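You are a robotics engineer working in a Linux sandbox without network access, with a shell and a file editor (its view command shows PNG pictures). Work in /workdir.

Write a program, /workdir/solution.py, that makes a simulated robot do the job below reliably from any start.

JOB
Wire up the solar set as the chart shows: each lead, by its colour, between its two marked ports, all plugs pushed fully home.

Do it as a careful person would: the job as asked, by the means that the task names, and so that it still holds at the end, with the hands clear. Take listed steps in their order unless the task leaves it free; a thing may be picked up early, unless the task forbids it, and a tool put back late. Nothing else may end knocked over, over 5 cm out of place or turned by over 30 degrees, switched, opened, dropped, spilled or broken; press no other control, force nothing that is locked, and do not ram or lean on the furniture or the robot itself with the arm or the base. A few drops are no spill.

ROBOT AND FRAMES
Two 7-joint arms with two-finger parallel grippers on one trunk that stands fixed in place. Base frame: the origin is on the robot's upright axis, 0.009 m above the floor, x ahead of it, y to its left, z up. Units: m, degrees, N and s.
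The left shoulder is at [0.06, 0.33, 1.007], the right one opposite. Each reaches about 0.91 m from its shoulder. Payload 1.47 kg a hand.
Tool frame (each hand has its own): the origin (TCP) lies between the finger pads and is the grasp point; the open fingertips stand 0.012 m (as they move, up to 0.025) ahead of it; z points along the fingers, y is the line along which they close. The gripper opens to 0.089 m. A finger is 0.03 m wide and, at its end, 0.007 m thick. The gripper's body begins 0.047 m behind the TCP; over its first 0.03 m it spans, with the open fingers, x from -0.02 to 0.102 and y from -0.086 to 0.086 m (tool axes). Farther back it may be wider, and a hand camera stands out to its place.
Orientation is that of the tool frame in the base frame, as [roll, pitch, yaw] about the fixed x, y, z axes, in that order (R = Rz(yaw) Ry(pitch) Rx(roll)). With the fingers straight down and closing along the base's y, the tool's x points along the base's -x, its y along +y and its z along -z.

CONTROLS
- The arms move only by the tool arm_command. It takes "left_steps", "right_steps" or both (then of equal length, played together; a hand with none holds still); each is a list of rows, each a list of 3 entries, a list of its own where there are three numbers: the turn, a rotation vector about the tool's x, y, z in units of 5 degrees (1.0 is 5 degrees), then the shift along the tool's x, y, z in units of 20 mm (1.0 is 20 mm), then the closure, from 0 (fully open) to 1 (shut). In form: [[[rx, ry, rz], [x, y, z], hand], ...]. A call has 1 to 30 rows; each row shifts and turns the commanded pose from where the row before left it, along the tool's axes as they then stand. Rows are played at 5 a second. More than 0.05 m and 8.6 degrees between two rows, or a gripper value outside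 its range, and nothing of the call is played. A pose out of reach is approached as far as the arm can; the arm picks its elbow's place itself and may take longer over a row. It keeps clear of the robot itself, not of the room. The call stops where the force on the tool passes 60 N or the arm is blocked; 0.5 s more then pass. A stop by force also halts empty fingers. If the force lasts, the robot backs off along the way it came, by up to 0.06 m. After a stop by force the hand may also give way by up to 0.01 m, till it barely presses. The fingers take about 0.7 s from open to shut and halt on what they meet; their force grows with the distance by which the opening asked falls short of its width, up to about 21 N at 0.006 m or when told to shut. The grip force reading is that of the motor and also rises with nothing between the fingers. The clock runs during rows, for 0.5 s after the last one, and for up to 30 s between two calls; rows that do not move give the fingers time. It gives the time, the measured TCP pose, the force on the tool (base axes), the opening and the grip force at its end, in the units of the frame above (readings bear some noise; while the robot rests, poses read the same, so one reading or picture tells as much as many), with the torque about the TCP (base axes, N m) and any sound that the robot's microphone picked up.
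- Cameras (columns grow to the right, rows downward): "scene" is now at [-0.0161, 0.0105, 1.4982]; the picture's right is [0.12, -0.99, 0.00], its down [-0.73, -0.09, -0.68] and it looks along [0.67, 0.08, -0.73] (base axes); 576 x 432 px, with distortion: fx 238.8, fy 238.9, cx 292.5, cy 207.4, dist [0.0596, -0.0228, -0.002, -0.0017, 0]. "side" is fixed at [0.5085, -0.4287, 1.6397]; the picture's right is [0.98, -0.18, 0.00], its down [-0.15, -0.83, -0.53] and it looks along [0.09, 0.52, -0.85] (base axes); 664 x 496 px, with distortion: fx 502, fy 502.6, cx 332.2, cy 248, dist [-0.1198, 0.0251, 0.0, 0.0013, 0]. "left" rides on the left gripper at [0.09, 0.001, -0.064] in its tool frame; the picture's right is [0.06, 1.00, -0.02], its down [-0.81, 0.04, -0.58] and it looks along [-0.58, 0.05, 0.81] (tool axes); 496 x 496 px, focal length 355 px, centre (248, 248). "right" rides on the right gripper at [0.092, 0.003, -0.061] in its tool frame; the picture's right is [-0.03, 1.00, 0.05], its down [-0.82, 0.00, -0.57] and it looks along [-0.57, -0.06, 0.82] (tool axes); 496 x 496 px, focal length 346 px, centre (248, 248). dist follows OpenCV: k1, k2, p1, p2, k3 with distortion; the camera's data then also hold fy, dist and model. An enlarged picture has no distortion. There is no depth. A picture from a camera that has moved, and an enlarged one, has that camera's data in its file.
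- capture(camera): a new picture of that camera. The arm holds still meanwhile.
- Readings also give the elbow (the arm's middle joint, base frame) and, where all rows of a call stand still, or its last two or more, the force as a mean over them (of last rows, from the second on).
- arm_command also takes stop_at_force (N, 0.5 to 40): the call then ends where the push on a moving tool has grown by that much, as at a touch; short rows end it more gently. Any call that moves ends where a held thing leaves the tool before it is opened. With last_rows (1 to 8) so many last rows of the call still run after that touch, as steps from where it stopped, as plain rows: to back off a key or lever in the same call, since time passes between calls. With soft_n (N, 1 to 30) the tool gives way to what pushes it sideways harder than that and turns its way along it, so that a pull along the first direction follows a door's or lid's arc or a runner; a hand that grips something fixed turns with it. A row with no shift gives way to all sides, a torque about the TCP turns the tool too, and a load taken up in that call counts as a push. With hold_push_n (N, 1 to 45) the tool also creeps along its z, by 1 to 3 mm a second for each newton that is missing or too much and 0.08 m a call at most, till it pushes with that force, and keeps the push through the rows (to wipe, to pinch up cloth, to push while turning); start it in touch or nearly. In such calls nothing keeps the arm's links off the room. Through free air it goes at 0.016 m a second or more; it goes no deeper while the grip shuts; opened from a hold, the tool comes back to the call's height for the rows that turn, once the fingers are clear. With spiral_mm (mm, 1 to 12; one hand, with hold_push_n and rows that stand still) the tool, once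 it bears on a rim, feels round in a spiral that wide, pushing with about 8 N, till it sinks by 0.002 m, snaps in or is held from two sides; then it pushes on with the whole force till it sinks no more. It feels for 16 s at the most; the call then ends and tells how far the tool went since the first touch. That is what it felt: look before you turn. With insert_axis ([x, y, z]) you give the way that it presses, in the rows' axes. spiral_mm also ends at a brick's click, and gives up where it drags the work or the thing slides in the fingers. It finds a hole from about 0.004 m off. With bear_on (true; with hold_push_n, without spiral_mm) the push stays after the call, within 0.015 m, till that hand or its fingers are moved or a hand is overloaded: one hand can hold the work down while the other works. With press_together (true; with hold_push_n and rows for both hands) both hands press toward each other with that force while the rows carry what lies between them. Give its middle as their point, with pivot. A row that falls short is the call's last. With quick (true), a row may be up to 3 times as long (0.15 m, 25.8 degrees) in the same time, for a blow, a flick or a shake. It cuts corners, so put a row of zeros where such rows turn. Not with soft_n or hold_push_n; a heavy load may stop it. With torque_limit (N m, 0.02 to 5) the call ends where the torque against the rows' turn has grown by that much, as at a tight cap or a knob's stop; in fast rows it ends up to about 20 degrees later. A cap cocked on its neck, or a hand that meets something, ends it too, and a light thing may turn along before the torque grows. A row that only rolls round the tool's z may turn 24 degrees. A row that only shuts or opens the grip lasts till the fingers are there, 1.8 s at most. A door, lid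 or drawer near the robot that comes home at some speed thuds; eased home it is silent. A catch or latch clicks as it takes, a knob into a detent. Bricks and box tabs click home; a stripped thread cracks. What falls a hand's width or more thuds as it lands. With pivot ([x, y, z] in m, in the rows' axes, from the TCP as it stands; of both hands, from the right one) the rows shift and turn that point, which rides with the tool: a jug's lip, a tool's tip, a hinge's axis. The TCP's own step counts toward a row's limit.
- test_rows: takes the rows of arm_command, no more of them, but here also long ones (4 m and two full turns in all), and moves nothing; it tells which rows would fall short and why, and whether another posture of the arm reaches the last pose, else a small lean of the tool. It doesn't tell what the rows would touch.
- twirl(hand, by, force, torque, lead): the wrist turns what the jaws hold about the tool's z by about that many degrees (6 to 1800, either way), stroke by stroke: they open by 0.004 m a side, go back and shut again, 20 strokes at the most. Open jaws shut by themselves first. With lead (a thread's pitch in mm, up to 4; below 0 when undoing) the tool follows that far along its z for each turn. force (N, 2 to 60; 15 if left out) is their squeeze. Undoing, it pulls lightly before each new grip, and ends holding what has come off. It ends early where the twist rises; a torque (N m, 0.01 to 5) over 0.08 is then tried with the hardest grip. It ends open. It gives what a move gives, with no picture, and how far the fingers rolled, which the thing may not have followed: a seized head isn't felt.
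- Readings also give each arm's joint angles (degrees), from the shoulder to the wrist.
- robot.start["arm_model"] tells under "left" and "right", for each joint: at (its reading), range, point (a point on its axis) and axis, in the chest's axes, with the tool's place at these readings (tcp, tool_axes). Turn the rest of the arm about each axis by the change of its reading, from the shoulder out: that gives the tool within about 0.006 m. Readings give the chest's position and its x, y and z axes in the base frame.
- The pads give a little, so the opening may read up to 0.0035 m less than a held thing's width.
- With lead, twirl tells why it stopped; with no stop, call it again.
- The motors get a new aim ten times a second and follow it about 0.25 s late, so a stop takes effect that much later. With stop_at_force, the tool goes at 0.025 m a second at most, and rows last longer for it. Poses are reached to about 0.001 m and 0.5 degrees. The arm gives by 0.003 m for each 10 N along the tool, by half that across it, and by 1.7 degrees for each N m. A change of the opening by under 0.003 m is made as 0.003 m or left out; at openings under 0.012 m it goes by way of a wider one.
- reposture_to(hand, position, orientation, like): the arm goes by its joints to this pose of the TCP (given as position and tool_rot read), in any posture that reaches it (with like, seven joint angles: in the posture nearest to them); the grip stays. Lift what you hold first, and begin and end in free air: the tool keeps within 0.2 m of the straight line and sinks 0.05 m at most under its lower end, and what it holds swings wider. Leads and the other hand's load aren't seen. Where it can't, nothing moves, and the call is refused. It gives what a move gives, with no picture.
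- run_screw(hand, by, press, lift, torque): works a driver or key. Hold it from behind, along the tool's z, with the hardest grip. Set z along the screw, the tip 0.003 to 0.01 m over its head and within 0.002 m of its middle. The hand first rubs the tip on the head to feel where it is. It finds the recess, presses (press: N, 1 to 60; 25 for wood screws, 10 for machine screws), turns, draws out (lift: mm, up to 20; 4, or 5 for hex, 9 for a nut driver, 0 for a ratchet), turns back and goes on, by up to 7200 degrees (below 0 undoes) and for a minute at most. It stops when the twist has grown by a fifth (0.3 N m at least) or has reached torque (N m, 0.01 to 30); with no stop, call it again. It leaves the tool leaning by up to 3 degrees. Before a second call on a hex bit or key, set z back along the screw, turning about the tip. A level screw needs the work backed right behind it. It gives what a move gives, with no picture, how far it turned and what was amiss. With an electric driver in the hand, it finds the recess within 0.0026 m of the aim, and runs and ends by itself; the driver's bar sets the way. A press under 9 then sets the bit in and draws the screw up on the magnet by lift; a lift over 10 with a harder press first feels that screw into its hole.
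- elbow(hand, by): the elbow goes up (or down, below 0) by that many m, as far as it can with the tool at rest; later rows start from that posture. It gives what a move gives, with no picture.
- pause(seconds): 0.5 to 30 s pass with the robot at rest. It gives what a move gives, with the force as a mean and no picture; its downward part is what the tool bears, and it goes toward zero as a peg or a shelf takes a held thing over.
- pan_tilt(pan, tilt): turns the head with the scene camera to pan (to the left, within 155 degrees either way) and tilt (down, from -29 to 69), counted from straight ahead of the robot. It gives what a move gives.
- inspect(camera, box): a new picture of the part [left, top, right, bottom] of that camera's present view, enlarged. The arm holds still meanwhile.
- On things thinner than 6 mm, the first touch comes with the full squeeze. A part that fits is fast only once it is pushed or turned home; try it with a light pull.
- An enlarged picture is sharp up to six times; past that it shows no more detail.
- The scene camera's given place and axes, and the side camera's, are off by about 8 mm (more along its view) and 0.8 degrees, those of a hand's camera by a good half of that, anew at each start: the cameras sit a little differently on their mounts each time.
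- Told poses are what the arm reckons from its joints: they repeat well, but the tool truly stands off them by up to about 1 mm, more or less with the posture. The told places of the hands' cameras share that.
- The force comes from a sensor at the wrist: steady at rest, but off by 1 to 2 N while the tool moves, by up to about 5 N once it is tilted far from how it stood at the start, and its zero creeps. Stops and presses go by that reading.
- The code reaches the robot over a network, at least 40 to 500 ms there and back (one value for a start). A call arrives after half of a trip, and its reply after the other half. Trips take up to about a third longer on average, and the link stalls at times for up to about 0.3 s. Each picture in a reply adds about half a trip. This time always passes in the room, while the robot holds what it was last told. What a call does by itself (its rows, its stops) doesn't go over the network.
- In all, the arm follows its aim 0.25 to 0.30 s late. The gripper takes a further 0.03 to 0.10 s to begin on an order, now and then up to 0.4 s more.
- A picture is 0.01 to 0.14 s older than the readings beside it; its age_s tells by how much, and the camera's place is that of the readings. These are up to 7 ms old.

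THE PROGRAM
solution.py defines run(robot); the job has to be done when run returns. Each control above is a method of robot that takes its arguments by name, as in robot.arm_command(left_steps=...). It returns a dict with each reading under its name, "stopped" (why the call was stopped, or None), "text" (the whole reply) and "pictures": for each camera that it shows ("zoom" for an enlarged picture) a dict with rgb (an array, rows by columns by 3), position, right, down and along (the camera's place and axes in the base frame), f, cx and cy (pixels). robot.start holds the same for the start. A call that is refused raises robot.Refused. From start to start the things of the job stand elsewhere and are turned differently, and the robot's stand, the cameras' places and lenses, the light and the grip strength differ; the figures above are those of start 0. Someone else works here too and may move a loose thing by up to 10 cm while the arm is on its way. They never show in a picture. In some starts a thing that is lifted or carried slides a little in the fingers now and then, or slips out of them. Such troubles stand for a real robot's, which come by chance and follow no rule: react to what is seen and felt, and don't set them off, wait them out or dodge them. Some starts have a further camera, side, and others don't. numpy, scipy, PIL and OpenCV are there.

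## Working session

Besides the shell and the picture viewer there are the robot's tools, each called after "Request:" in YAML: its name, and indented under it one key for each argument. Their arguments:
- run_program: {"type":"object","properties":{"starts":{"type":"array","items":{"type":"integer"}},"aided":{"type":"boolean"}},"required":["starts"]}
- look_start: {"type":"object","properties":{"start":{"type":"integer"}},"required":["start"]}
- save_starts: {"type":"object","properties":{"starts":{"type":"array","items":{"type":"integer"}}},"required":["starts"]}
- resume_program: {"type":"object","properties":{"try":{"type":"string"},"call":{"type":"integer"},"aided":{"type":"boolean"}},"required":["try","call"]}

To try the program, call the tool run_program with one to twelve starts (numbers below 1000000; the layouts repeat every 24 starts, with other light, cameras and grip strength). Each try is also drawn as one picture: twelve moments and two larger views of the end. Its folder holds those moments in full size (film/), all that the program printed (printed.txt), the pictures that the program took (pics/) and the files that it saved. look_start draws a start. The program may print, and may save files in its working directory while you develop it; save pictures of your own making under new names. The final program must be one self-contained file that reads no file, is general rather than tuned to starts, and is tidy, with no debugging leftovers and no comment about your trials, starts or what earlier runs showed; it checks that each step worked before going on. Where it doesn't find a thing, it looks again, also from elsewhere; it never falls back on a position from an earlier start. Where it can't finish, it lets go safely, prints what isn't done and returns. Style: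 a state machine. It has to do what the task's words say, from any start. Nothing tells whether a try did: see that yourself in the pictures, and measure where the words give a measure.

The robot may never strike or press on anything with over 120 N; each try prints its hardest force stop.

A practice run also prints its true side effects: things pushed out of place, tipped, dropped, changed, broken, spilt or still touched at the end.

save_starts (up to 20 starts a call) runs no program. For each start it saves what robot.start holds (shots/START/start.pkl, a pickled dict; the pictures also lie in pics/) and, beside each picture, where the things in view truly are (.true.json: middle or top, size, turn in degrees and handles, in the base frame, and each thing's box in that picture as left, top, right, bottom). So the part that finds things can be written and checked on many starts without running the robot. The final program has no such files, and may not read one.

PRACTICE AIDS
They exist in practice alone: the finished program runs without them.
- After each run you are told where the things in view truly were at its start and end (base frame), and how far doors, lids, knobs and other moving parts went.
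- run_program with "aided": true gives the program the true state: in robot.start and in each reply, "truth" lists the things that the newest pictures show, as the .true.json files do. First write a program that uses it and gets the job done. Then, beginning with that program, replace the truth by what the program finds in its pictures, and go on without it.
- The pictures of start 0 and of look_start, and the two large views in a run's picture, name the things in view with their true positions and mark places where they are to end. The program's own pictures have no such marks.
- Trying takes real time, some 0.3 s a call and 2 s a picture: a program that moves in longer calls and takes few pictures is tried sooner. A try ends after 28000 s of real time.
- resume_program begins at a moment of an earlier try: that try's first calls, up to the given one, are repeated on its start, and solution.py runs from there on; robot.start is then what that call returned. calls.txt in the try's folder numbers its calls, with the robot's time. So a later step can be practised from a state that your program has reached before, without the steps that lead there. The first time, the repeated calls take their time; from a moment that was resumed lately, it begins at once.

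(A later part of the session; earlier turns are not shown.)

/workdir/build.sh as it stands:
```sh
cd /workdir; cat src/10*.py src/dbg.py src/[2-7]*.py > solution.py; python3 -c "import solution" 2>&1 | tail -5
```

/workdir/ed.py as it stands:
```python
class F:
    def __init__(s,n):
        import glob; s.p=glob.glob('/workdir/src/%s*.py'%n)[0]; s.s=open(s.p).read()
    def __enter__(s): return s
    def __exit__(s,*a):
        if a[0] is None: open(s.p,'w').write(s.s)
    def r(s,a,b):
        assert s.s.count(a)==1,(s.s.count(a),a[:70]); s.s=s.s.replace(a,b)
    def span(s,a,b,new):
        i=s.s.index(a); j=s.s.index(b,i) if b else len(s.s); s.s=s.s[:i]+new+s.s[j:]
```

```bash
cd /workdir && sed -n 1,370p src/70_machine.py
```

```text
# ---------------------------------------------------------------- the state machine

MOST_ATTEMPTS = 20          # for one port, pulling its lead into the open included
HARDEST_PUSH = 44.0         # N
# For each new grip on a plug, the tries: mm left of and over the port, and the most N with which to bear on its rim.
AIMS = [[(0, 0, 15), (0, -2, 13), (0, 2, 13), (2, 0, 13), (-2, 0, 13)],
        [(0, 0, 30), (0, -3.5, 15), (0, 3.5, 15)]]


@dataclass(eq=False)
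class Errand:
    """The plug that is being dealt with."""
    port: Port
    grip: Grip
    plug: Plug = None
    hold: np.ndarray = None      # where the fingers are to take hold
    dragged: str = ''            # for a drag: the colour of the lead that is to be moved
    drag: tuple = None           # and the shift and turn that it is to get
    haul: list = None            # for a lead that hangs from the table: the hand's way along it
    shoulder: np.ndarray = None  # of a held plug: the middle of its body's front, in tool axes
    askew: bool = False          # and whether it sits turned between the fingers
    socket: np.ndarray = None    # where the held plug is to meet its port
    missed: bool = False         # its tip has met the rim
    snapped: bool = False        # it has been heard to snap home
    gap: float = 0.0             # between the body of a plug in its port and the device's face
    presses: int = 0             # that the plug has got from behind

    @property
    def arm(self):
        return self.grip.arm


class Wiring:
    """Each state is a method that does one step, checks it and returns the next state."""

    def __init__(self, robot):
        self.bench = Bench(robot)
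        self.errand = None
        self.view = None
        self.loose = {}          # for each colour, its plugs that lie on the table
        self.cords = {}          # and, once it is plugged in, its lead from there on
        self.failures = []       # errands that went wrong
        self.crowded = set()     # ports whose plugs have had no room for the fingers since a lead was last moved
        self.to_check = []       # ports whose plugs are to be looked at next
        self.checked = set()     # ports that have been looked at since a lead was last moved
        self.further_looks = 0
        self.dice = np.random.default_rng(0)

    def run(self):
        state = self.find_ports
        while state:
            DBG.log('>>', state.__name__, self.errand and (str(self.errand.port), self.errand.arm.name) if state.__name__ in ('take_plug', 'drag_lead', 'haul_lead') else '')  # DBG
            try:
                state = state()
            except (Setback, self.bench.robot.Refused) as setback:
                DBG.log('SETBACK', setback)  # DBG
                if not self.errand:
                    print(f'Giving up: {setback}.')
                state = self.recover if self.errand else self.finish if state != self.finish else None

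    # ------------------------------------------------------------ looking and choosing

    def find_ports(self):
        self.bench.find_ports()
        return self.read_chart

    def read_chart(self):
        self.bench.read_chart()
        return self.measure_row

    def measure_row(self):
        """Measures the outermost ports from close by, which also lines up the head's camera."""
        bench = self.bench
        by_place = sorted(bench.ports, key=lambda port: bench.left_of(port.point))
        for end in (by_place[:4], by_place[:-5:-1]):
            for port in end:
                pose = socket_pose(bench, port)
                with contextlib.suppress(Setback):
                    bench.measure(max(bench.arms, key=lambda arm: arm.kinematics.comfort(*pose)), port)
                    break
                DBG.log('SETBACK measure_row', port)  # DBG
        if not any(port.as_seen_by for port in bench.ports):
            raise Setback('no port could be measured')
        return self.survey

    def survey(self):
        self.errand = None
        DBG.snapshot(self)  # DBG
        return self.take_stock(self.bench.survey())

    def look_again(self):
        """Looks from a hand for a lead that the head has found no way to take."""
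        bench = self.bench
        ports = [port for port in bench.ports if not port.filled]
        rounds, which = divmod(self.further_looks, len(ports))
        self.further_looks += 1
        left = np.clip(bench.left_of(ports[which].point) + (0, 0.15, -0.15)[rounds % 3], -0.3, 0.3)
        with contextlib.suppress(Setback):
            return self.take_stock(bench.survey_by_hand(left))
        return self.survey

    def take_stock(self, view):
        """Finds the leads in a view of the table; a loose plug too many casts doubt on those that are plugged in."""
        self.view = view
        for colour in COLOURS:
            plugs = view.plugs(colour)
            filled = [port for port in self.bench.ports if port.colour == colour and port.filled]
            self.loose[colour] = plugs[:2 - len(filled)]
            if sum(plug.score > 0.85 for plug in plugs) + len(filled) > 2:
                self.to_check += [port for port in filled if port not in self.checked.union(self.to_check)]
            if filled:
                self.cords[colour] = view.hanging_cord(colour, [port.point for port in filled], self.loose[colour])
        DBG.survey(self)  # DBG
        return self.next_check if self.to_check else self.choose

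    def open_ports(self, colour):
        return [port for port in self.bench.ports if port.colour == colour and not port.filled]

    def partner(self, port):
        return next(other for other in self.bench.ports if other.colour == port.colour and other is not port)

    def lead_ends(self, colour):
        """For each open port of a lead: the port, its plug, and the lead from that end on."""
        ports, plugs = self.open_ports(colour), self.loose[colour]
        if len(ports) < 2:
            cords = [self.cords[colour][::-1]] * len(ports)
        else:
            cords = [self.view.cord(colour, plug.point(BODY_LENGTH / 2)) for plug in plugs] or [self.view.cord(colour)]
            cords = (cords + [cords[0][::-1]])[:2]
        ends = [(plug, cord) if plug else self.unseen_end(colour, cord)
                for plug, cord in itertools.zip_longest(plugs, cords) if plug or len(cord) > 4]
        if colour == 'black' and len(plugs) == 2:
            ports.sort(key=lambda port: PLUG_SIZES[port.kind][0])
            ends.sort(key=lambda end: end[0].width)
        else:
            ports.sort(key=lambda port: self.bench.left_of(port.point))
            ends.sort(key=lambda end: self.bench.left_of(end[0].middle))
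        return [(port, *end) for port, end in zip(ports, ends)]

    def unseen_end(self, colour, cord):
        """The likely plug at the beginning of a cord, and the cord with what may hang over the table's edge."""
        if self.bench.table_margin(cord[0]) < 0.015:
            cord = np.vstack([cord[0] + np.outer(np.arange(12, 0, -1) * CORD_STEP, unit(cord[0] - cord[4])), cord])
        return end_plug(colour, cord[::4]), cord

    def choose(self):
        """Picks a plug to pull out of a corner before other leads cover it, or else the easiest to plug in."""
        bench, errands = self.bench, []
        for port, plug, cord in (end for colour in COLOURS for end in self.lead_ends(colour)):
            if port.attempts < MOST_ATTEMPTS:
                errands += self.edge_errands(port, cord) + self.hauling_errands(port, plug, cord)
                errands += (self.plug_errands(port, plug, cord)
                            or self.drag_errands(port, plug, cord) + self.clearing_errands(port, plug))
        DBG.log('choose', [(e.port.colour, e.port.label, e.arm.name[0], 'H' if e.haul else 'T' if not e.dragged else 'P' if e.plug else e.dragged[:3], round(float(e.grip.cost), 1)) for e in errands])  # DBG
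        if errands:
            self.errand = min(errands, key=lambda errand: errand.grip.cost + 0.4 * errand.port.attempts)
            self.errand.port.attempts += 1
            self.checked.clear()
            return self.haul_lead if self.errand.haul else self.drag_lead if self.errand.dragged else self.measure_port
        if self.further_looks < 8 and any(not port.filled and port.attempts < MOST_ATTEMPTS for port in bench.ports):
            return self.look_again
        self.to_check = sorted((port for port in bench.ports if port.filled and port not in self.checked),
                               key=lambda port: (port.plugged_by.side, bench.left_of(port.point)))
        return self.next_check if self.to_check else self.finish

    def plug_errands(self, port, plug, cord):
        """Ways to take a plug straight to its port."""
        errands = []
        for arm in self.bench.arms:
            failures = self.failures_at(port, arm, plug.middle)
            grip = failures < 2 and port not in self.crowded and plug_grip(self.bench, self.view, arm, plug, port)
            if grip:
                doubts = 2 * (failures + port.missed_by.count(arm)) + (not self.bench.sightings[arm])
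                grip.cost += self.order_cost(port) + self.aftermath(port, plug, cord) + doubts
                errands.append(Errand(port, grip, plug, plug.middle))
        return errands

    def failures_at(self, port, arm, place, dragged=''):
        return sum((errand.port, errand.arm, errand.dragged) == (port, arm, dragged)
                   and level_distance(errand.hold, place) < 0.02 for errand in self.failures)

    def order_cost(self, port):
        """Higher for a lead that will hang around others which are not yet done."""
        low, high = sorted(self.bench.left_of(end.point) for end in (port, self.partner(port)))
        return 6 * len({other.colour for other in self.bench.ports
                        if not other.filled and low < self.bench.left_of(other.point) < high})

    def aftermath(self, port, plug, cord):
        """Higher for a move that shoves slack across the table, buries the other end or covers other plugs."""
        bench, outward, partner = self.bench, -ahead(self.bench.heading), self.partner(port)
        far_end, cost = partner.point, -2.0       # a lead that is fast at one end only may spring off the table
        if not partner.filled and len(cord) > 30:
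            links = cord[:14:-4]
            drawn = trailed(links, at_height(port.point + outward * 0.075 - links[-1], 0))
            before, after = (resting_cost(bench, self.view, end_plug(port.colour, line), partner)
                             for line in (links, drawn))
            slack = level_distance(plug.middle, cord[-1]) - level_distance(port.point + outward * 0.07, cord[-1])
            far_end, cost = drawn[0], 20 * max(slack - 0.05, 0) + 0.5 * np.clip(after - before, 0, 5)
        bow = 0.17 if partner.filled else 0.11
        corners = [port.point, port.point + outward * bow, far_end + outward * bow * partner.filled, far_end]
        t = np.linspace(0, 1, 40)[:, None]
        curve = np.hstack([(1 - t) ** 3, 3 * t * (1 - t) ** 2, 3 * t ** 2 * (1 - t), t ** 3]) @ corners
        return cost + 3.5 * hindrance(curve, self.other_plugs(port.colour))

    def other_plugs(self, *colours):
        return [plug for colour in COLOURS if colour not in colours for plug in self.loose[colour]]

    def chance(self, port):
        """A random cost that grows with the attempts, so that what has not helped is not done over and over."""
        return self.dice.random() * 0.2 * port.attempts

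    def drag_errands(self, port, plug, cord):
        """Ways to take hold of a lead near a plug that cannot be taken where it lies, and to move it."""
        bench, partner, chance = self.bench, self.partner(port), functools.partial(self.chance, port)
        holds = [(cord[:i + 1], heading_of(cord[i - 2] - cord[i + 2]), CORD_WIDTH)
                 for i in range(9 if plug.score else 3, len(cord) - 8, 2) if cord[i, 2] < bench.table + 0.015]
        if len(cord) > 8:
            body = plug.point(np.array([BODY_LENGTH / 2, -2 * MM]))
            holds.insert(0, (body, plug.heading, PLUG_SIZES[port.kind][0]))
        grips = []
        for tail, heading, thickness in holds:
            if len(tail) > 44 and len(grips) > 2:
                break
            grip = drag_grip(bench, self.view, bench.arms, port.colour, tail[-1], heading, thickness)
            if grip:
                grip.cost += 1.2 + len(tail) / 12 + chance()
                grip.cost += 2 * self.failures_at(port, grip.arm, tail[-1], port.colour)
                grips.append((grip, tail))
        cornered = bench.table_margin(plug.middle) < 0 or plug.score and not any(
            plug_grip(bench, self.view, arm, plug, port) for arm in bench.arms)
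        errands = []
        for grip, tail in sorted(grips, key=lambda option: option[0].cost)[:3]:
            cost, *drag = best_drag(bench, self.view, port, tail, cord[len(tail) + 1:],
                                    partner.point if partner.filled else None, self.other_plugs(port.colour), chance)
            if cornered and port.attempts < 5 and grip.crowd < CROWDED:
                grip.cost = (grip.cost + cost) / 5 - 3
            else:
                grip.cost += cost + self.order_cost(port)
            if cost < np.inf:
                errands.append(Errand(port, grip, plug if len(tail) == 2 else None, tail[-1], port.colour, drag))
        return errands

    def clearing_errands(self, port, plug):
        """Ways to move other leads off a plug."""
        bench, chance, errands = self.bench, functools.partial(self.chance, port), []
        for colour in other_colours(port.colour):
            line = self.cords[colour] if len(self.open_ports(colour)) < 2 else self.view.cord(colour)
            if len(line) < 20 or hindrance(line, [plug]) < 1:
                continue
            options = [(cord_grip(bench, self.view, colour, line, i), i) for i in range(10, len(line) - 10, 2)
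                       if level_distance(line[i], plug.middle) < 0.07]
            for grip, i in sorted((option for option in options if option[0]), key=lambda option: option[0].cost)[:5]:
                cost, *drag = best_clearing(bench, line, i, plug, self.other_plugs(colour, port.colour), chance)
                grip.cost += 5 + cost + 2 * self.failures_at(port, grip.arm, line[i], colour) + self.order_cost(port)
                if cost < np.inf:
                    errands.append(Errand(port, grip, None, line[i], colour, drag))
        return errands

    def edge_errands(self, port, cord):
        """Ways to draw a loose lead in from the table's edge, over which it would slide when one end is carried off."""
        bench, errands = self.bench, []
        if NO_EDGE: return []  # DBG
        margins = bench.table_edges[2] - bench.out_of(cord[:len(cord) // 2 + 1])
        if self.partner(port).filled or len(cord) < 30 or margins.min() > 8 * MM or port.attempts > 5:
            return []
        for i in (i for i in range(10, len(margins)) if 0.01 < margins[i] < 0.02):
            grip = cord_grip(bench, self.view, port.colour, cord, i)
            if grip:
                shift = ahead(bench.heading) * 0.045
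                grip.cost += (self.order_cost(port) - 1 + 2 * self.failures_at(port, grip.arm, cord[i], port.colour)
                              + 2 * hindrance(cord[i - 10:i + 10] + shift, self.other_plugs(port.colour)))
                errands.append(Errand(port, grip, None, cord[i], port.colour, (shift, 0.0)))
        return errands

    def hauling_errands(self, port, plug, cord):
        """Ways to fetch the loose end of a lead that hangs down from the table."""
        bench, partner, errands = self.bench, self.partner(port), []
        if not partner.filled or plug.score or bench.table_margin(plug.middle) > 0:
            return []
        hanging = (level_distance(port.point, partner.point) + SPARE_LENGTH
                   - CORD_STEP * np.sum(bench.table_margin(cord) > 0))
        for arm in bench.arms:
            cost, way = hauling_way(bench, self.view, arm, port, partner.point, cord)
            if len(way) > 4:
                cost += self.failures_at(port, arm, way[0][0], port.colour) + self.chance(port) - 18 * hanging
                errands.append(Errand(port, Grip(arm, *way[0], 0.05, cost), None, way[0][0], port.colour, haul=way))
        return errands

    # ------------------------------------------------------------ handling a lead

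    def lower_onto(self, grip, onward, highest):
        """Brings the open fingers down until they touch, `highest` over the table at most; gives that height."""
        bench, arm = self.bench, grip.arm
        if not bench.fly(arm, grip.position + UP * 0.05, grip.axes, grip.opening, [(grip.position, grip.axes)] + onward):
            raise Setback(f'the {arm.name} arm cannot follow the way')
        if arm.move(grip.position + UP * 0.016, stop_at_force=5):
            arm.settle(arm.aim, 0.7 * MM)
            arm.move(arm.aim - UP * 0.022, stride=1.2 * MM, stop_at_force=3)
        touch = (arm.position + arm.axes @ HEEL)[2]
        DBG.log('touch', (touch - self.bench.table) * 1000, touch, arm.force, bool(arm.stopped))  # DBG
        if not arm.stopped or touch - bench.table > highest:
            raise Setback('the fingers did not come down on the table')
        rise = max(bench.table + CORD_WIDTH - touch, 0.5 * MM) if grip.raised else 0.0
        arm.move(at_height(arm.aim, arm.position[2] + HEEL_GAP + rise))
        return touch

    def drag_lead(self):
        """Takes hold of a lead and moves it, so that a plug comes to lie in the open."""
        bench, errand, arm, colour = self.bench, self.errand, self.errand.arm, self.errand.dragged
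        bench.see_to_camera(arm, errand.port.attempts)
        hold = errand.hold
        axes = tool_axes(heading_of(errand.grip.axes[:, 0]), 35)
        if errand.plug:
            view, plug = self.look_at_plug(axes)
            holds = [(plug.point(along * MM), plug.heading, max(plug.width, 0.011)) for along in (-4, 4, 10)]
        else:
            view = bench.look_down(arm, colour, hold, axes)
            cord = view.cord(colour)
            holds = [(cord[i], heading_of(cord[i - 2] - cord[i + 2]), CORD_WIDTH) for i in range(2, len(cord) - 2)
                     if level_distance(cord[i], hold) < 0.014]
            DBG.near(self, view, [])  # DBG
        grips = [(drag_grip(bench, view, [arm], colour, *hold), *hold) for hold in holds]
        grips = [option for option in grips if option[0]]
        if not grips:
            raise Setback(f'the {colour} lead cannot be taken where it was seen')
        grip, point, heading, _ = min(grips, key=lambda option: option[0].cost + 10 * level_distance(option[1], hold))
        errand.grip = grip
        shift, turn = errand.drag
        skew = wrap(2 * (heading_of(grip.axes[:, 0]) - heading)) / 2
        swing = Rotation.from_euler('z', np.clip(turn - skew, -55, 55), degrees=True).as_matrix()
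        goal = point + shift + swing @ (grip.position - point) + UP * (3 * MM + CORD_WIDTH * grip.raised)
        axes = swing @ grip.axes
        while bench.clearance(goal, axes, grip.opening) < 8 * MM:
            goal -= ahead(bench.heading) * 5 * MM
        lift = UP * 0.014
        way = [(grip.position + lift, grip.axes), ((grip.position + goal) / 2 + lift, grip.axes), (goal + lift, axes)]
        DBG.log('drag', colour, bool(errand.plug), grip.raised, bench.in_row_measures(point), bench.in_row_measures(point + shift), 'turn %.0f skew %.0f tilt %.0f crowd %.0f' % (turn, skew, np.degrees(np.arccos(-grip.axes[2, 2])), grip.crowd))  # DBG
        self.lower_onto(grip, way, 9 * MM)
        arm.set_opening(0)
        DBG.log('drag width', arm.width, arm.force)  # DBG
        if arm.width < 0.8 * MM:
            raise Setback(f'the fingers missed the {colour} lead')
        arm.move(arm.aim + UP * 3 * MM)
        if not arm.follow(way, stop_at_force=7):
            self.slacken(arm)
            raise Setback(f'the {colour} lead did not come along')
        arm.move(goal, stop_at_force=3)
        return self.leave_lead

    def haul_lead(self):
        """Stands the open fingers astride a cord and moves them along the table, so that its hanging end comes up."""
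        errand, arm = self.errand, self.errand.arm
        self.lower_onto(errand.grip, errand.haul, 3 * MM)
        lift = UP * (arm.aim[2] - errand.grip.position[2] + 0.7 * MM)
        if not arm.follow([(position + lift, axes) for position, axes in errand.haul], 0.02, stop_at_force=6):
            self.slacken(arm)
            raise Setback(f'the {errand.port.colour} lead did not come along')
        return self.leave_lead

    def leave_lead(self):
        errand = self.errand
        self.let_go(errand.arm, errand.grip.opening)
        self.crowded.clear()
        self.failures = [failure for failure in self.failures if failure.dragged or failure.port is not errand.port]
        self.failures.append(errand)    # should the lead spring back to this place, another way is better
        return self.survey

    def look_at_plug(self, axes):
```

```bash
cd /workdir && sed -n 371,730p src/70_machine.py
```

```text
        """A close view of the errand's plug, and the plug as it lies now."""
        arm, plug = self.errand.arm, self.errand.plug
        aside = tool_axes(heading_of(plug.middle - arm.kinematics.shoulder), 15)
        for pose in ((axes, 0.23), (aside, 0.32)):
            view = self.bench.look_down(arm, plug.colour, plug.middle, *pose)
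            near = [found for found in view.plugs(plug.colour) if level_distance(found.middle, plug.middle) < 0.03]
            DBG.near(self, view, near)  # DBG
            if near:
                return view, near[0]
        raise Setback(f'the {plug.colour} plug is no longer where it was seen')

    def let_go(self, arm, opening):
        """Opens the fingers and draws them up from among the cords, yielding to any that clings to them."""
        bench = self.bench
        arm.set_opening(opening)
        start, axes = arm.aim, arm.aim_axes
        for attempt in range(8):
            low = start + (UP - axes[:, 2] * (3 if attempt else 1)) * 0.015
            if bench.clearance(low, axes, opening) < min(bench.clearance(start, axes, opening), 3 * MM):
                low = start + UP * 0.025
            high = at_height(low - ahead(bench.heading) * 0.01 * (not attempt), max(low[2], bench.table + 0.14))
            if arm.follow([(low, axes), (high, axes)], stop_at_force=8 + 2 * attempt):
                return
            self.slacken(arm)
            arm.set_opening((0.012, 0.035)[attempt % 2])
            start = at_height(arm.aim, start[2])

    def slacken(self, arm):
        """Goes a little way with the pull of a taut cord, or else toward the devices, where the cords are fast."""
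        goal = arm.aim + unit(at_height(arm.force, 0) + 2 * ahead(self.bench.heading)) * 0.025
        if self.bench.clearance(goal, arm.aim_axes, 0.035) > 5 * MM:
            arm.move(goal, stop_at_force=15)

    # ------------------------------------------------------------ plugging in

    def measure_port(self):
        arm, port, partner = self.errand.arm, self.errand.port, self.partner(self.errand.port)
        if port.missed_by.count(arm) > 1:
            self.bench.sightings[arm].clear()
        self.bench.measure(arm, port)
        if partner.kind != port.kind and not partner.filled:    # the plug may turn out to be the one for that port
            with contextlib.suppress(Setback):
                self.bench.measure(arm, partner)
        return self.take_plug

    def carrying_way(self, grip, port):
        """From a grip up, out from the devices and over the other plugs to a stand before the port."""
        stand = socket_pose(self.bench, port, 0.04, 0.02)
        start = grip.position - ahead(heading_of(grip.axes[:, 0])) * DRAW_BACK * grip.crossed
        lifted = at_height(start, stand[0][2])
        clear = lifted - ahead(self.bench.heading) * max(0.085 - self.bench.out_of(lifted), 0)
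        return [(start + UP * HEEL_GAP, grip.axes), (lifted, grip.axes), (clear, grip.axes), stand]

    def take_plug(self):
        bench, errand, arm = self.bench, self.errand, self.errand.arm
        view, plug = self.look_at_plug(errand.grip.axes)
        errand.plug = plug
        grip = plug_grip(bench, view, arm, plug, errand.port)
        if not grip or grip.crowd > CROWDED:
            DBG.log('crowd', grip and grip.crowd)  # DBG
            if grip:
                self.crowded.add(errand.port)
                errand.port.attempts -= 1
                DBG.log('SETBACK no room')  # DBG
                return self.survey
            self.failures.append(errand)
            raise Setback(f'the {arm.name} hand cannot get at the {plug.colour} plug')
        errand.grip = grip
        way = self.carrying_way(grip, errand.port)
        table = self.lower_onto(grip, way + [socket_pose(bench, errand.port, -0.015)],
                                (2.2 if len(bench.touches) > 1 else 4.5) * MM)
        error = self.seat_in_fingers(table)
        if grip.crossed:
            self.draw_back()
            if not (errand.port.springy or self.view.sheet.read(self.view.hanging, plug.middle)[0] > 0.5):
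                errand.port.springy = True
                arm.set_opening(grip.opening)       # a plug that lay on a cord sinks level
                error = self.seat_in_fingers(table)
                errand.port.springy = False
        DBG.log('width', arm.width, plug.width, plug.length, plug.score, arm.force, grip.cost, grip.crowd, grip.crossed)  # DBG
        DBG.inhand(self, 'shut')  # DBG
        self.check_hold(error)
        bench.touches.append(table)
        bench.update_row()
        return self.carry_plug

    def draw_back(self):
        """Slides the plug between the fingers back from under another lead, or off it."""
        grip, arm = self.errand.grip, self.errand.arm
        goal = arm.aim - ahead(heading_of(grip.axes[:, 0])) * DRAW_BACK
        arm.move(arm.aim + UP * 1.5 * MM)
        if not arm.move(goal + UP * 1.5 * MM, stop_at_force=8):
            raise Setback(f'the {self.errand.port.colour} plug is caught')
        arm.move(goal)

    def seat_in_fingers(self, table):
        """Grips the plug on the table, anew if need be; gives how much too far it sticks out of the fingers."""
        grip, arm = self.errand.grip, self.errand.arm
        error = self.shut_on_plug(table)
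        for _ in range(2):
            if abs(error) > 2 * MM or self.errand.askew:
                arm.set_opening(grip.opening)
                arm.move(arm.aim + ahead(heading_of(grip.axes[:, 0])) * error, stride=2 * MM, stop_at_force=10)
                error = self.shut_on_plug(table)
        return error

    def shut_on_plug(self, table):
        """Shuts the fingers on the plug on the table; gives how much too far it sticks out of them."""
        errand, arm, partner = self.errand, self.errand.arm, self.partner(self.errand.port)
        arm.set_opening(0)
        if plug_kind(partner.colour, arm.width) != errand.port.kind and not partner.filled:
            errand.port = partner if arm in partner.as_seen_by else errand.port
        self.check_width()
        shoulder = arm.position + arm.axes @ HEEL + ahead(heading_of(arm.axes[:, 2])) * SHOULDER_LEAD
        height = max(PLUG_SIZES[errand.port.kind][1], (arm.width - MM) * (errand.port.kind == 'round'))
        errand.shoulder = arm.axes.T @ (at_height(shoulder, table + height / 2) - arm.position)
        return self.sight_shoulder()

    def sight_shoulder(self):
        """Looks by how much the held plug sticks out of the fingers farther than it should."""
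        errand, arm = self.errand, self.errand.arm
        heading, guess = heading_of(arm.axes[:, 2]), arm.position + arm.axes @ errand.shoulder
        view = arm.camera.enlarge_about(guess, 0.025)
        guess = arm.position + arm.axes @ errand.shoulder
        shoulder, skew = held_shoulder(view, errand.port.colour, arm.width, guess, heading)
        errand.shoulder = arm.axes.T @ (shoulder - arm.position)
        errand.askew = abs(skew) > 4 or abs(errand.shoulder[1]) > 4 * MM
        DBG.log('hold', (shoulder - guess) @ ahead(heading) * 1000, arm.width, errand.shoulder[1] * -1000, skew)  # DBG
        return (arm.axes @ (errand.shoulder - HEEL)) @ ahead(heading) - SHOULDER_LEAD

    def check_width(self):
        port, width = self.errand.port, self.errand.arm.width
        most = 1.45 if port.kind == 'round' and self.errand.grip.crowd < 5 else 1.15   # it may lie on an edge
        if not 0.85 < width / PLUG_SIZES[port.kind][0] < most or plug_kind(port.colour, width) != port.kind:
            DBG.log('bad width', width)  # DBG
            raise Setback(f'the fingers are not shut on the {port.colour} plug alone')

    def check_hold(self, error=None):
        """The fingers have to hold the right plug alone, and it has to stand clear of their toes."""
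        self.check_width()
        if not -3 * MM < (self.sight_shoulder() if error is None else error) < 4 * MM or self.errand.askew:
            raise Setback(f'the {self.errand.port.colour} plug does not sit well in the fingers')

    def carry_plug(self):
        errand, arm = self.errand, self.errand.arm
        arm.move(arm.aim + UP * 4 * MM)
        if not arm.follow(self.carrying_way(errand.grip, errand.port)[1:], stop_at_force=8):
            self.slacken(arm)
            raise Setback(f'the {errand.port.colour} plug did not come along')
        DBG.inhand(self, 'carried')  # DBG
        self.check_hold()
        return self.line_up

    def line_up(self):
        """Looks at the port from where the held plug was looked at, so that the camera's errors cancel."""
        errand, arm, heading = self.errand, self.errand.arm, self.bench.heading
        errand.socket = errand.port.as_seen_by[arm]
        view = arm.camera.enlarge_about(errand.socket, 0.025)
        pixel = sight_port(view, errand.port, errand.socket, heading, 5 * MM)
        if pixel is not None:
            aside = (view.on_plane(pixel, errand.socket, ahead(heading)) - errand.socket) @ leftward(heading)
            DBG.log('aside', errand.port.kind, aside * 1000, (view.on_plane(pixel, errand.socket, ahead(heading)) - errand.socket)[2] * 1000, errand.shoulder[1] * -1000)  # DBG
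            errand.socket = errand.socket + leftward(heading) * aside * (abs(aside) < 4 * MM)
        else: DBG.log('aside', errand.port.kind, 'none')  # DBG
        arm.aim, arm.aim_axes = arm.position, arm.axes
        return self.push_plug

    def push_plug(self):
        """Pushes the held plug home; where its tip meets the rim, it tries again a little higher or lower."""
        bench, errand, arm, port = self.bench, self.errand, self.errand.arm, self.errand.port
        inward, axes, tip = ahead(bench.heading), tool_axes(bench.heading, TILT), PLUG_SIZES[port.kind][2]

        def gap(position):
            return (errand.socket - position - axes @ errand.shoulder) @ inward

        def enough(force, gain):
            depth = tip - gap(arm.position)
            if depth < 2.3 * MM and gain < 0.4 * MM:
                return force > most_on_rim * (0.6 if depth < 0.2 * MM else 1)
            return force > (25 if depth > tip + 3 * MM else HARDEST_PUSH)       # that deep, the toes meet the face

        for left, up, most_on_rim in AIMS[len(port.missed_by) % len(AIMS)]:
            before = (errand.socket - axes @ errand.shoulder - inward * (tip + 3 * MM)
                      + (leftward(bench.heading) * left + UP * up) * MM)
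            slack = arm.aim - arm.position
            way = [(at_height(before - inward * 3 * MM + slack, arm.aim[2]), axes), (before + slack, axes)]
            errand.missed = True
            if not arm.follow(way, 0.006):
                break
            arm.settle(before, 0.3 * MM)
            DBG.begin(port, gap, before)  # DBG
            reached = arm.push(inward, enough)
            DBG.log('pushed', gap(reached) * 1000, arm.heard)  # DBG
            if not arm.heard_snap() and gap(reached) < tip - 3.5 * MM and self.sight_shoulder() < -tip:
                break       # the plug has given way in the fingers
            if arm.heard_snap() or gap(reached) < tip - 3.5 * MM:
                port.filled, port.plugged_by, port.plug_length = True, arm, errand.plug.length
                errand.missed = False
                self.crowded.clear()
                self.let_go(arm, arm.width + 0.01)
                DBG.inhand(self, 'left')  # DBG
                return self.check_plug
            arm.move(before - inward * 6 * MM, stride=2 * MM)
            self.check_hold()
        raise Setback(f'the {port.colour} plug did not go into {port}')

    # ------------------------------------------------------------ seeing that the plugs are home

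    def next_check(self):
        self.errand = None
        if not self.to_check:
            return self.survey
        port = self.to_check.pop()
        port.plugged_by.heard.clear()
        self.errand = Errand(port, Grip(port.plugged_by, *socket_pose(self.bench, port), 0.026))
        return self.check_plug

    def check_plug(self):
        """Looks from above how far the plug in a port stands off the device's face."""
        bench, errand, arm, port = self.bench, self.errand, self.errand.arm, self.errand.port
        self.checked.add(port)
        snapped = arm.heard_snap()
        port.home = port.home or snapped
        rear = Plug(port.colour, port.as_seen_by[arm] - ahead(bench.heading) * port.plug_length, bench.heading)
        view = bench.look_down(arm, port.colour, rear.middle, tool_axes(bench.heading, TILT))
        DBG.near(self, view, [])  # DBG
        body = view.area([port.colour], rear.middle, rear.heading, range(-2, 14), range(-4, 5))
        gap = view.body_end(rear, -1, -3 * MM, 8 * MM)
        unmoved, errand.gap = errand.presses and abs(gap - errand.gap) < MM, gap
        port.filled = snapped and body > 60 or not bench.shows_empty(arm, port)
        DBG.log('gap', port, port.filled, body, gap * 1000, snapped)  # DBG
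        seen = port.filled and (body > 60 or port.colour == 'black')
        if snapped or errand.presses:
            errand.snapped |= snapped
            port.home = seen and gap < (4 if errand.snapped and unmoved else 2.5 if snapped else 1.2) * MM
            port.plug_length += gap * port.home
        else:
            port.home = port.home and seen and gap < (1.2 if any(a.heard_pop for a in bench.arms) else 2.5) * MM
        bench.update_row()
        if port.home or not port.filled:
            return self.next_check
        return self.press_plug if errand.presses < 3 else self.pull_plug

    def reach_around(self, position, axes):
        """Brings the open fingers down around a plug that is in its port, and shuts them."""
        arm, port = self.errand.arm, self.errand.port
        if not (self.bench.fly(arm, position + UP * 0.03, axes, 0.026, [(position, axes)])
                and arm.move(position, stop_at_force=5)):
            raise Setback(f'the fingers cannot get at the plug in {port}')
        arm.settle(position)
        arm.set_opening(0)
        DBG.log('boot', arm.width, arm.force)  # DBG
        if arm.width < 2 * MM:
            port.filled = port.home = False
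            raise Setback(f'there is no plug in {port}')

    def press_plug(self):
        """Pushes a plug farther in: first by its body, which also rights it, then with the toes behind its body."""
        errand, arm, port = self.errand, self.errand.arm, self.errand.port
        inward, axes = ahead(self.bench.heading), tool_axes(self.bench.heading, TILT)
        shoulder = port.as_seen_by[arm] - inward * errand.gap
        if errand.presses:
            start = shoulder - inward * (port.plug_length + 2.5 * MM) - axes @ TOE
        else:
            start = shoulder - inward * (SHOULDER_LEAD + 2 * MM) - UP * 0.012 - axes @ HEEL
        self.reach_around(start, axes)
        DBG.begin(port, lambda p: errand.gap + (start - p) @ inward)  # DBG
        if arm.width > CORD_WIDTH:
            travel = errand.gap + (6 if errand.presses else 3) * MM
            arm.push(inward, lambda force, gain: force > HARDEST_PUSH or (arm.position - start) @ inward > travel)
        DBG.log('pressed', (arm.position - start) * 1000, arm.heard)  # DBG
        self.let_go(arm, 0.026)
        errand.presses += 1
        return self.check_plug

    def pull_plug(self):
        """Takes hold of a plug that will not go home, to lay it down and begin afresh."""
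        port = self.errand.port
        if port.attempts < MOST_ATTEMPTS:
            self.reach_around(*socket_pose(self.bench, port, self.errand.gap))
            port.filled = False
            self.bench.update_row()
        raise Setback(f'the {port.colour} plug does not go home in {port}')

    # ------------------------------------------------------------ setbacks and the end

    def lay_down(self, errand):
        """Puts what the fingers hold on the table; from the height of the ports, on a free spot close by."""
        bench, arm = self.bench, errand.arm
        heel, axes = arm.aim + arm.aim_axes @ HEEL, arm.aim_axes
        if heel[2] > bench.table + 0.025:
            heading = heading_of(axes[:, 0])
            spots = [bench.spot(bench.left_of(heel) + left, out)
                     for left in (0, 0.03, -0.03, 0.06, -0.06) for out in (0.06, 0.09, 0.12)]
            spot = min(spots, key=lambda spot: 8 * level_distance(spot, heel) + resting_cost(
                bench, self.view, Plug(errand.port.colour, spot + ahead(heading) * 0.012, heading), errand.port))
            arm.move(arm.aim - ahead(bench.heading) * max(0.06 - bench.out_of(heel), 0), stop_at_force=30)
            high = max(arm.aim[2], bench.table + 0.085)
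            arm.follow([(at_height(arm.aim, high), axes), (at_height(spot - axes @ HEEL, high), axes)], stop_at_force=8)
        arm.move(at_height(arm.aim, bench.table - (axes @ HEEL)[2] + 2 * MM), stop_at_force=5)

    def spread_lead(self, errand):
        """Carries a plug away from its lead's fast end, since it is a tight loop that twists a plug onto its edge."""
        bench, arm, partner = self.bench, errand.arm, self.partner(errand.port)
        side = np.sign(bench.left_of(errand.port.point) - bench.left_of(partner.point))
        heel = bench.spot(bench.left_of(errand.port.point) + side * self.dice.uniform(0.05, 0.09), 0.125, 0.02)
        axes = tool_axes(bench.heading + side * self.dice.uniform(70, 110), TILT)
        way = [(arm.aim + UP * 0.02, arm.aim_axes), (heel - axes @ HEEL, axes)]
        if partner.filled and min(bench.clearance(*pose, 0.025) for pose in arm.rows(way, 0.02, 10)[1]) > 0:
            DBG.log('spread')  # DBG
            if arm.can_follow(way) and not arm.follow(way, stop_at_force=5):
                self.slacken(arm)
            self.lay_down(errand)

    def tip_over(self, errand):
        """Rolls the hand about a flat plug that it holds on edge, so that the plug will fall onto its face."""
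        bench, arm = self.bench, errand.arm
        pivot, poses = arm.aim + arm.aim_axes @ HEEL, []
        for angle in self.dice.permutation([55, -55]):
            roll = Rotation.from_rotvec(ahead(heading_of(arm.aim_axes[:, 0])) * angle, degrees=True).as_matrix()
            position, axes = pivot + roll @ (arm.aim - pivot), roll @ arm.aim_axes
            position[2] = bench.table + 3 * MM - (hand_outline(0.025) @ axes[2]).min()
            poses.append((position, axes))
        for position, axes in poses:
            way = [(at_height(arm.aim, position[2] + 0.025), arm.aim_axes), (position + UP * 0.012, axes), (position, axes)]
            if bench.clearance(position, axes, 0.025) > 5 * MM and bench.wrist_passes(arm, way) and arm.can_follow(way):
                DBG.log('tip over', position)  # DBG
                arm.follow(way, stop_at_force=8)
                return

    def recover(self):
        """Lays down whatever the hand holds and takes the hand away."""
        errand, arm = self.errand, self.errand.arm
        self.errand = None
        if errand.hold is not None:
            self.failures.append(errand)
        if errand.missed:
            errand.port.missed_by.append(arm)
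        if arm.closure == 1 and arm.width > MM:
            self.lay_down(errand)
            if errand.plug and errand.port.kind != 'round' and 7.5 * MM < arm.width < 10.8 * MM:
                self.spread_lead(errand)
                self.tip_over(errand)
        if arm.aim[2] < self.bench.table + 0.1:
            self.let_go(arm, max(arm.width + 0.01 * (arm.closure == 1), 0.02))
        return self.next_check

    def finish(self):
        for port in self.bench.ports:
            if not port.home:
                print(f'Not done: the {port.colour} lead is not home in {port}.')
        for arm in self.bench.arms:
            self.bench.park(arm)
        DBG.end(self)  # DBG


def run(robot):
    Wiring(robot).run()
```

```bash
cd /workdir && grep -v "^\[[0-9]*\] pic\|adjust" runs/036_start76/log.txt | cut -c1-190 | sed -n 1,110p
```

```text
[463] >> survey 
[465] >> choose 
[465] choose [('red', 'BATTERY', 'l', 'T', 3.0), ('red', 'BATTERY', 'r', 'T', 3.8), ('blue', 'POWER', 'l', 'blu', 11.0), ('blue', 'POWER', 'l', 'blu', 11.0), ('blue', 'POWER', 'l', 'blu', 11
[465] >> measure_port 
[465] >> take_plug ('HOUSE BATTERY USB', 'right')
[482] touch 0.0 0.7406 [0.8 0.  0. ] True
[484] bad width 0.0088
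[484] SETBACK the fingers are not shut on the black plug alone
[484] >> recover 
[485] spread
[494] STOP {'stop_at_force': 5} [ 0.5758 -0.0682  0.7805] [ 0.5 -1.2 -0.4] stopped in row 1 (right hand): the force on the tool changed by as muc
[494] tip over [ 0.5524 -0.0635  0.7843]
[503] >> next_check 
[503] >> survey 
[509] >> choose 
[509] choose [('red', 'BATTERY', 'l', 'T', 3.0), ('red', 'BATTERY', 'r', 'T', 3.9), ('blue', 'POWER', 'l', 'blu', 11.0), ('blue', 'POWER', 'l', 'blu', 11.0), ('blue', 'POWER', 'l', 'blu', 11
[509] >> measure_port 
[509] >> take_plug ('HOUSE BATTERY USB', 'right')
[526] touch 0.0876 0.7407 [ 0.9 -1.4 -0.1] True
[528] bad width 0.0188
[528] SETBACK the fingers are not shut on the black plug alone
[528] >> recover 
[535] >> next_check 
[535] >> survey 
[540] >> choose 
[540] choose [('red', 'BATTERY', 'l', 'T', 3.0), ('red', 'BATTERY', 'r', 'T', 3.9), ('blue', 'POWER', 'l', 'blu', 11.0), ('blue', 'POWER', 'l', 'blu', 11.0), ('blue', 'POWER', 'l', 'blu', 11
[540] >> measure_port 
[551] >> take_plug ('HOUSE BATTERY USB', 'left')
[563] touch -0.3001 0.7403 [0.5 2.3 0.8] True
[565] bad width 0.0188
[565] SETBACK the fingers are not shut on the black plug alone
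[565] >> recover 
[572] >> next_check 
[572] >> survey 
[577] >> choose 
[577] choose [('red', 'BATTERY', 'l', 'T', 3.0), ('red', 'BATTERY', 'r', 'T', 3.9), ('blue', 'POWER', 'l', 'blu', 11.0), ('blue', 'POWER', 'l', 'blu', 11.0), ('blue', 'POWER', 'l', 'blu', 11
[577] >> measure_port 
[577] >> take_plug ('HOUSE BATTERY USB', 'right')
[597] touch -0.0877 0.7405 [ 0.7 -0.9 -0.4] True
[599] bad width 0.0188
[599] SETBACK the fingers are not shut on the black plug alone
[599] >> recover 
[606] >> next_check 
[606] >> survey 
[610] >> choose 
[610] choose [('red', 'BATTERY', 'l', 'T', 3.0), ('red', 'BATTERY', 'r', 'T', 3.9), ('blue', 'POWER', 'l', 'blu', 11.0), ('blue', 'POWER', 'l', 'blu', 11.0), ('blue', 'POWER', 'l', 'blu', 11
[610] >> measure_port 
[610] >> take_plug ('HOUSE BATTERY USB', 'left')
[627] touch -0.3752 0.7402 [1.  2.5 0.8] True
[629] bad width 0.0188
[629] SETBACK the fingers are not shut on the black plug alone
[629] >> recover 
[636] >> next_check 
[636] >> survey 
[641] >> choose 
[641] choose [('red', 'BATTERY', 'l', 'T', 3.0), ('red', 'BATTERY', 'r', 'T', 3.9), ('blue', 'POWER', 'l', 'blu', 11.0), ('blue', 'POWER', 'l', 'blu', 11.0), ('blue', 'POWER', 'l', 'blu', 11
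[641] >> measure_port 
[641] >> take_plug ('CHARGE CONTROLLER BATTERY', 'left')
[650] crowd 95.0
[650] SETBACK no room
[650] >> survey 
[656] >> choose 
[656] choose [('red', 'BATTERY', 'l', 'red', 5.8), ('red', 'BATTERY', 'l', 'red', 5.6), ('red', 'BATTERY', 'l', 'red', 5.9), ('red', 'BATTERY', 'l', 'yel', 6.5), ('red', 'BATTERY', 'l', 'yel
[656] >> drag_lead ('HOUSE BATTERY USB', 'right')
[666] drag black False False [0.0032 0.1047 0.006 ] [0.0032 0.0741 0.006 ] turn 0 skew 0 tilt 20 crowd 0
[674] touch 7.252 0.7479 [ 0.8 -1.  -0.3] True
[676] drag width 0.0 [ 0.5 -0.9 -0.8]
[676] SETBACK the fingers missed the black lead
[676] >> recover 
[682] >> next_check 
[682] >> survey 
[687] >> choose 
[687] choose [('red', 'BATTERY', 'l', 'red', 5.9), ('red', 'BATTERY', 'l', 'red', 5.8), ('red', 'BATTERY', 'l', 'red', 6.0), ('red', 'BATTERY', 'l', 'yel', 6.6), ('red', 'BATTERY', 'l', 'yel
[687] >> drag_lead ('HOUSE BATTERY USB', 'right')
[696] drag black True False [0.0211 0.0975 0.006 ] [0.0211 0.0579 0.006 ] turn 0 skew 0 tilt 20 crowd 0
[705] touch -0.048 0.7406 [ 0.9 -0.9 -0.8] True
[707] drag width 0.0168 [ 0.5 -1.  -0.1]
[711] >> leave_lead 
[717] >> survey 
[722] >> choose 
[722] choose [('red', 'BATTERY', 'l', 'T', 3.0), ('red', 'BATTERY', 'r', 'T', 3.9), ('blue', 'POWER', 'l', 'blu', 11.0), ('blue', 'POWER', 'l', 'blu', 11.0), ('blue', 'POWER', 'l', 'blu', 11
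[722] >> measure_port 
[722] >> take_plug ('HOUSE BATTERY USB', 'right')
[738] touch 0.2123 0.7408 [ 1.1 -1.3 -1. ] True
[741] hold 0.45 0.0184 -1.05 2
[741] width 0.0184 0.0165 0.027 0.9822 [ 1.1 -0.8 -0.5] 0.0 0.0 False
[741] >> carry_plug 
[749] hold -0.0 0.0184 -1.2 2
[749] >> line_up 
[749] aside usb_a 0.22 -0.5 -1.2
[749] >> push_plug 
[758] push [-15.2   0.2   0.3] []
[759] pushed 6.8351 []
[762] hold -1.5 0.0168 -0.0056 0
[775] push [-13.3   2.2  -0.1] ['heard: snap']
[776] pushed -0.4853 ['heard: snap']
[781] >> check_plug 
[784] gap HOUSE BATTERY USB True 138.0 -0.0962 True
[784] >> next_check 
[784] >> survey 
[791] >> choose 
[791] choose [('red', 'BATTERY', 'l', 'T', 3.0), ('red', 'BATTERY', 'r', 'T', 3.8), ('blue', 'POWER', 'l', 'blu', 5.0), ('blue', 'POWER', 'l', 'blu', 5.0), ('blue', 'POWER', 'l', 'blu', 5.0)
[791] >> measure_port 
[800] >> take_plug ('CAMP LANTERN POWER', 'right')
[813] touch -0.2248 0.7404 [0. 0. 0.] True
[816] hold 0.3 0.0128 -0.0368 0
[816] width 0.0128 0.0126 0.0271 1.0 [0.2 0.4 0.5] 0.0 0.0 False
[816] >> carry_plug 
[824] hold -0.15 0.0128 -0.187 0
[824] >> line_up 
```

```bash
cd /workdir && cat story.py pics.py | head -60; ls runs/036_start76 | head -40
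```

```text
# usage: story.py 019_start25 first last x0 x1 [cols] : surveys with the errand that followed
import sys,re,cv2,numpy as np
r=sys.argv[1]; a,b,x0,x1=map(int,sys.argv[2:6]); cols=int(sys.argv[6]) if len(sys.argv)>6 else 4
S=[]
for l in open(f'runs/{r}/log.txt'):
    m=re.match(r'\[(\d+)\] pic (\d+)',l)
    if m: S.append([int(m[2]),'#%d %s'%(len(S),m[1]),''])
    m=re.search(r">> (take|drag|haul)_\w+ \('(.*?)'",l)
    if m: S[-1][1]+=' %s %s'%(m[1],' '.join(m[2].split()[1:]))
    m=re.search(r'SETBACK (.*)',l)
    if m and S: S[-1][2]=m[1][4:44]
ims=[]; w=1500//cols
for n,t,s in S[a:b]:
    im=cv2.imread(f'runs/{r}/d{n:03d}_survey.jpg')[:,x0:x1]; im=cv2.resize(im,(w,im.shape[0]*w//im.shape[1]),interpolation=cv2.INTER_AREA)
    cv2.putText(im,t,(2,im.shape[0]-16),0,0.4,(0,0,0),1,16); cv2.putText(im,s,(2,im.shape[0]-3),0,0.4,(0,255,255),1,16); ims.append(im)
print(len(S)); ims+=[ims[0]*0]*(-len(ims)%cols)
cv2.imwrite('/tmp/m.png',np.vstack([np.hstack(ims[i:i+cols]) for i in range(0,len(ims),cols)]))
# usage: python3 pics.py 017_start0 t0 t1 [kind] -> file names of debug pictures between two surveys' times
import sys,re,glob
r,a,b=sys.argv[1],float(sys.argv[2]),float(sys.argv[3]); k=sys.argv[4] if len(sys.argv)>4 else ''
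P=[(float(m[1]),int(m[2])) for m in re.finditer(r'\[(\d+)\] pic (\d+)',open(f'/workdir/runs/{r}/log.txt').read())]
lo=max([n for t,n in P if t<=a],default=1); hi=min([n for t,n in P if t>=b],default=999)
print(' '.join(f for f in sorted(glob.glob(f'/workdir/runs/{r}/d*{k}.jpg')) if lo<=int(f.split('/d')[-1][:3])<=hi))
calls.txt
d001_survey.jpg
d002_near.jpg
d003_survey.jpg
d004_near.jpg
d005_survey.jpg
d006_near.jpg
d007_survey.jpg
d008_near.jpg
d009_survey.jpg
d010_near.jpg
d011_survey.jpg
d012_near.jpg
d013_survey.jpg
d014_near.jpg
d015_survey.jpg
d016_near.jpg
d017_survey.jpg
d018_near.jpg
d019_near.jpg
d020_survey.jpg
d021_near.jpg
d022_near.jpg
d023_survey.jpg
d024_near.jpg
d025_near.jpg
d026_survey.jpg
d027_near.jpg
d028_survey.jpg
d029_near.jpg
d030_near.jpg
d031_survey.jpg
d032_near.jpg
d033_near.jpg
d034_survey.jpg
d035_near.jpg
d036_survey.jpg
d037_near.jpg
d038_survey.jpg
d039_near.jpg
```

```bash
cd /workdir && grep -n "PLUG_SIZES =" -A3 src/*.py && grep -n "def plug_kind" -A6 src/*.py && python3 - <<'E'
from ed import F
with F('70') as f:
    f.r("""        most = 1.45 if port.kind == 'round' and self.errand.grip.crowd < 5 else 1.15   # it may lie on an edge
""", """        cornerwise = 1.45 if port.kind == 'round' else 1.22
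        most = cornerwise if self.errand.grip.crowd < 5 else 1.15
""")
E
sh build.sh; tail -3 solution.py
```

```text
src/40_leads.py:10:PLUG_SIZES = {'round': (12.5 * MM, 11.5 * MM, 8.7 * MM), 'usb_a': (16.3 * MM, 9.0 * MM, 8.5 * MM),
src/40_leads.py-11-              'usb_c': (13.2 * MM, 9.0 * MM, 6.5 * MM)}
src/40_leads.py-12-
src/40_leads.py-13-
src/40_leads.py:14:def plug_kind(colour, width):
src/40_leads.py-15-    if colour != 'black':
src/40_leads.py-16-        return 'round'
src/40_leads.py-17-    return 'usb_a' if width > 14.7 * MM else 'usb_c'
src/40_leads.py-18-
src/40_leads.py-19-
src/40_leads.py-20-@dataclass(eq=False)

def run(robot):
    Wiring(robot).run()
```

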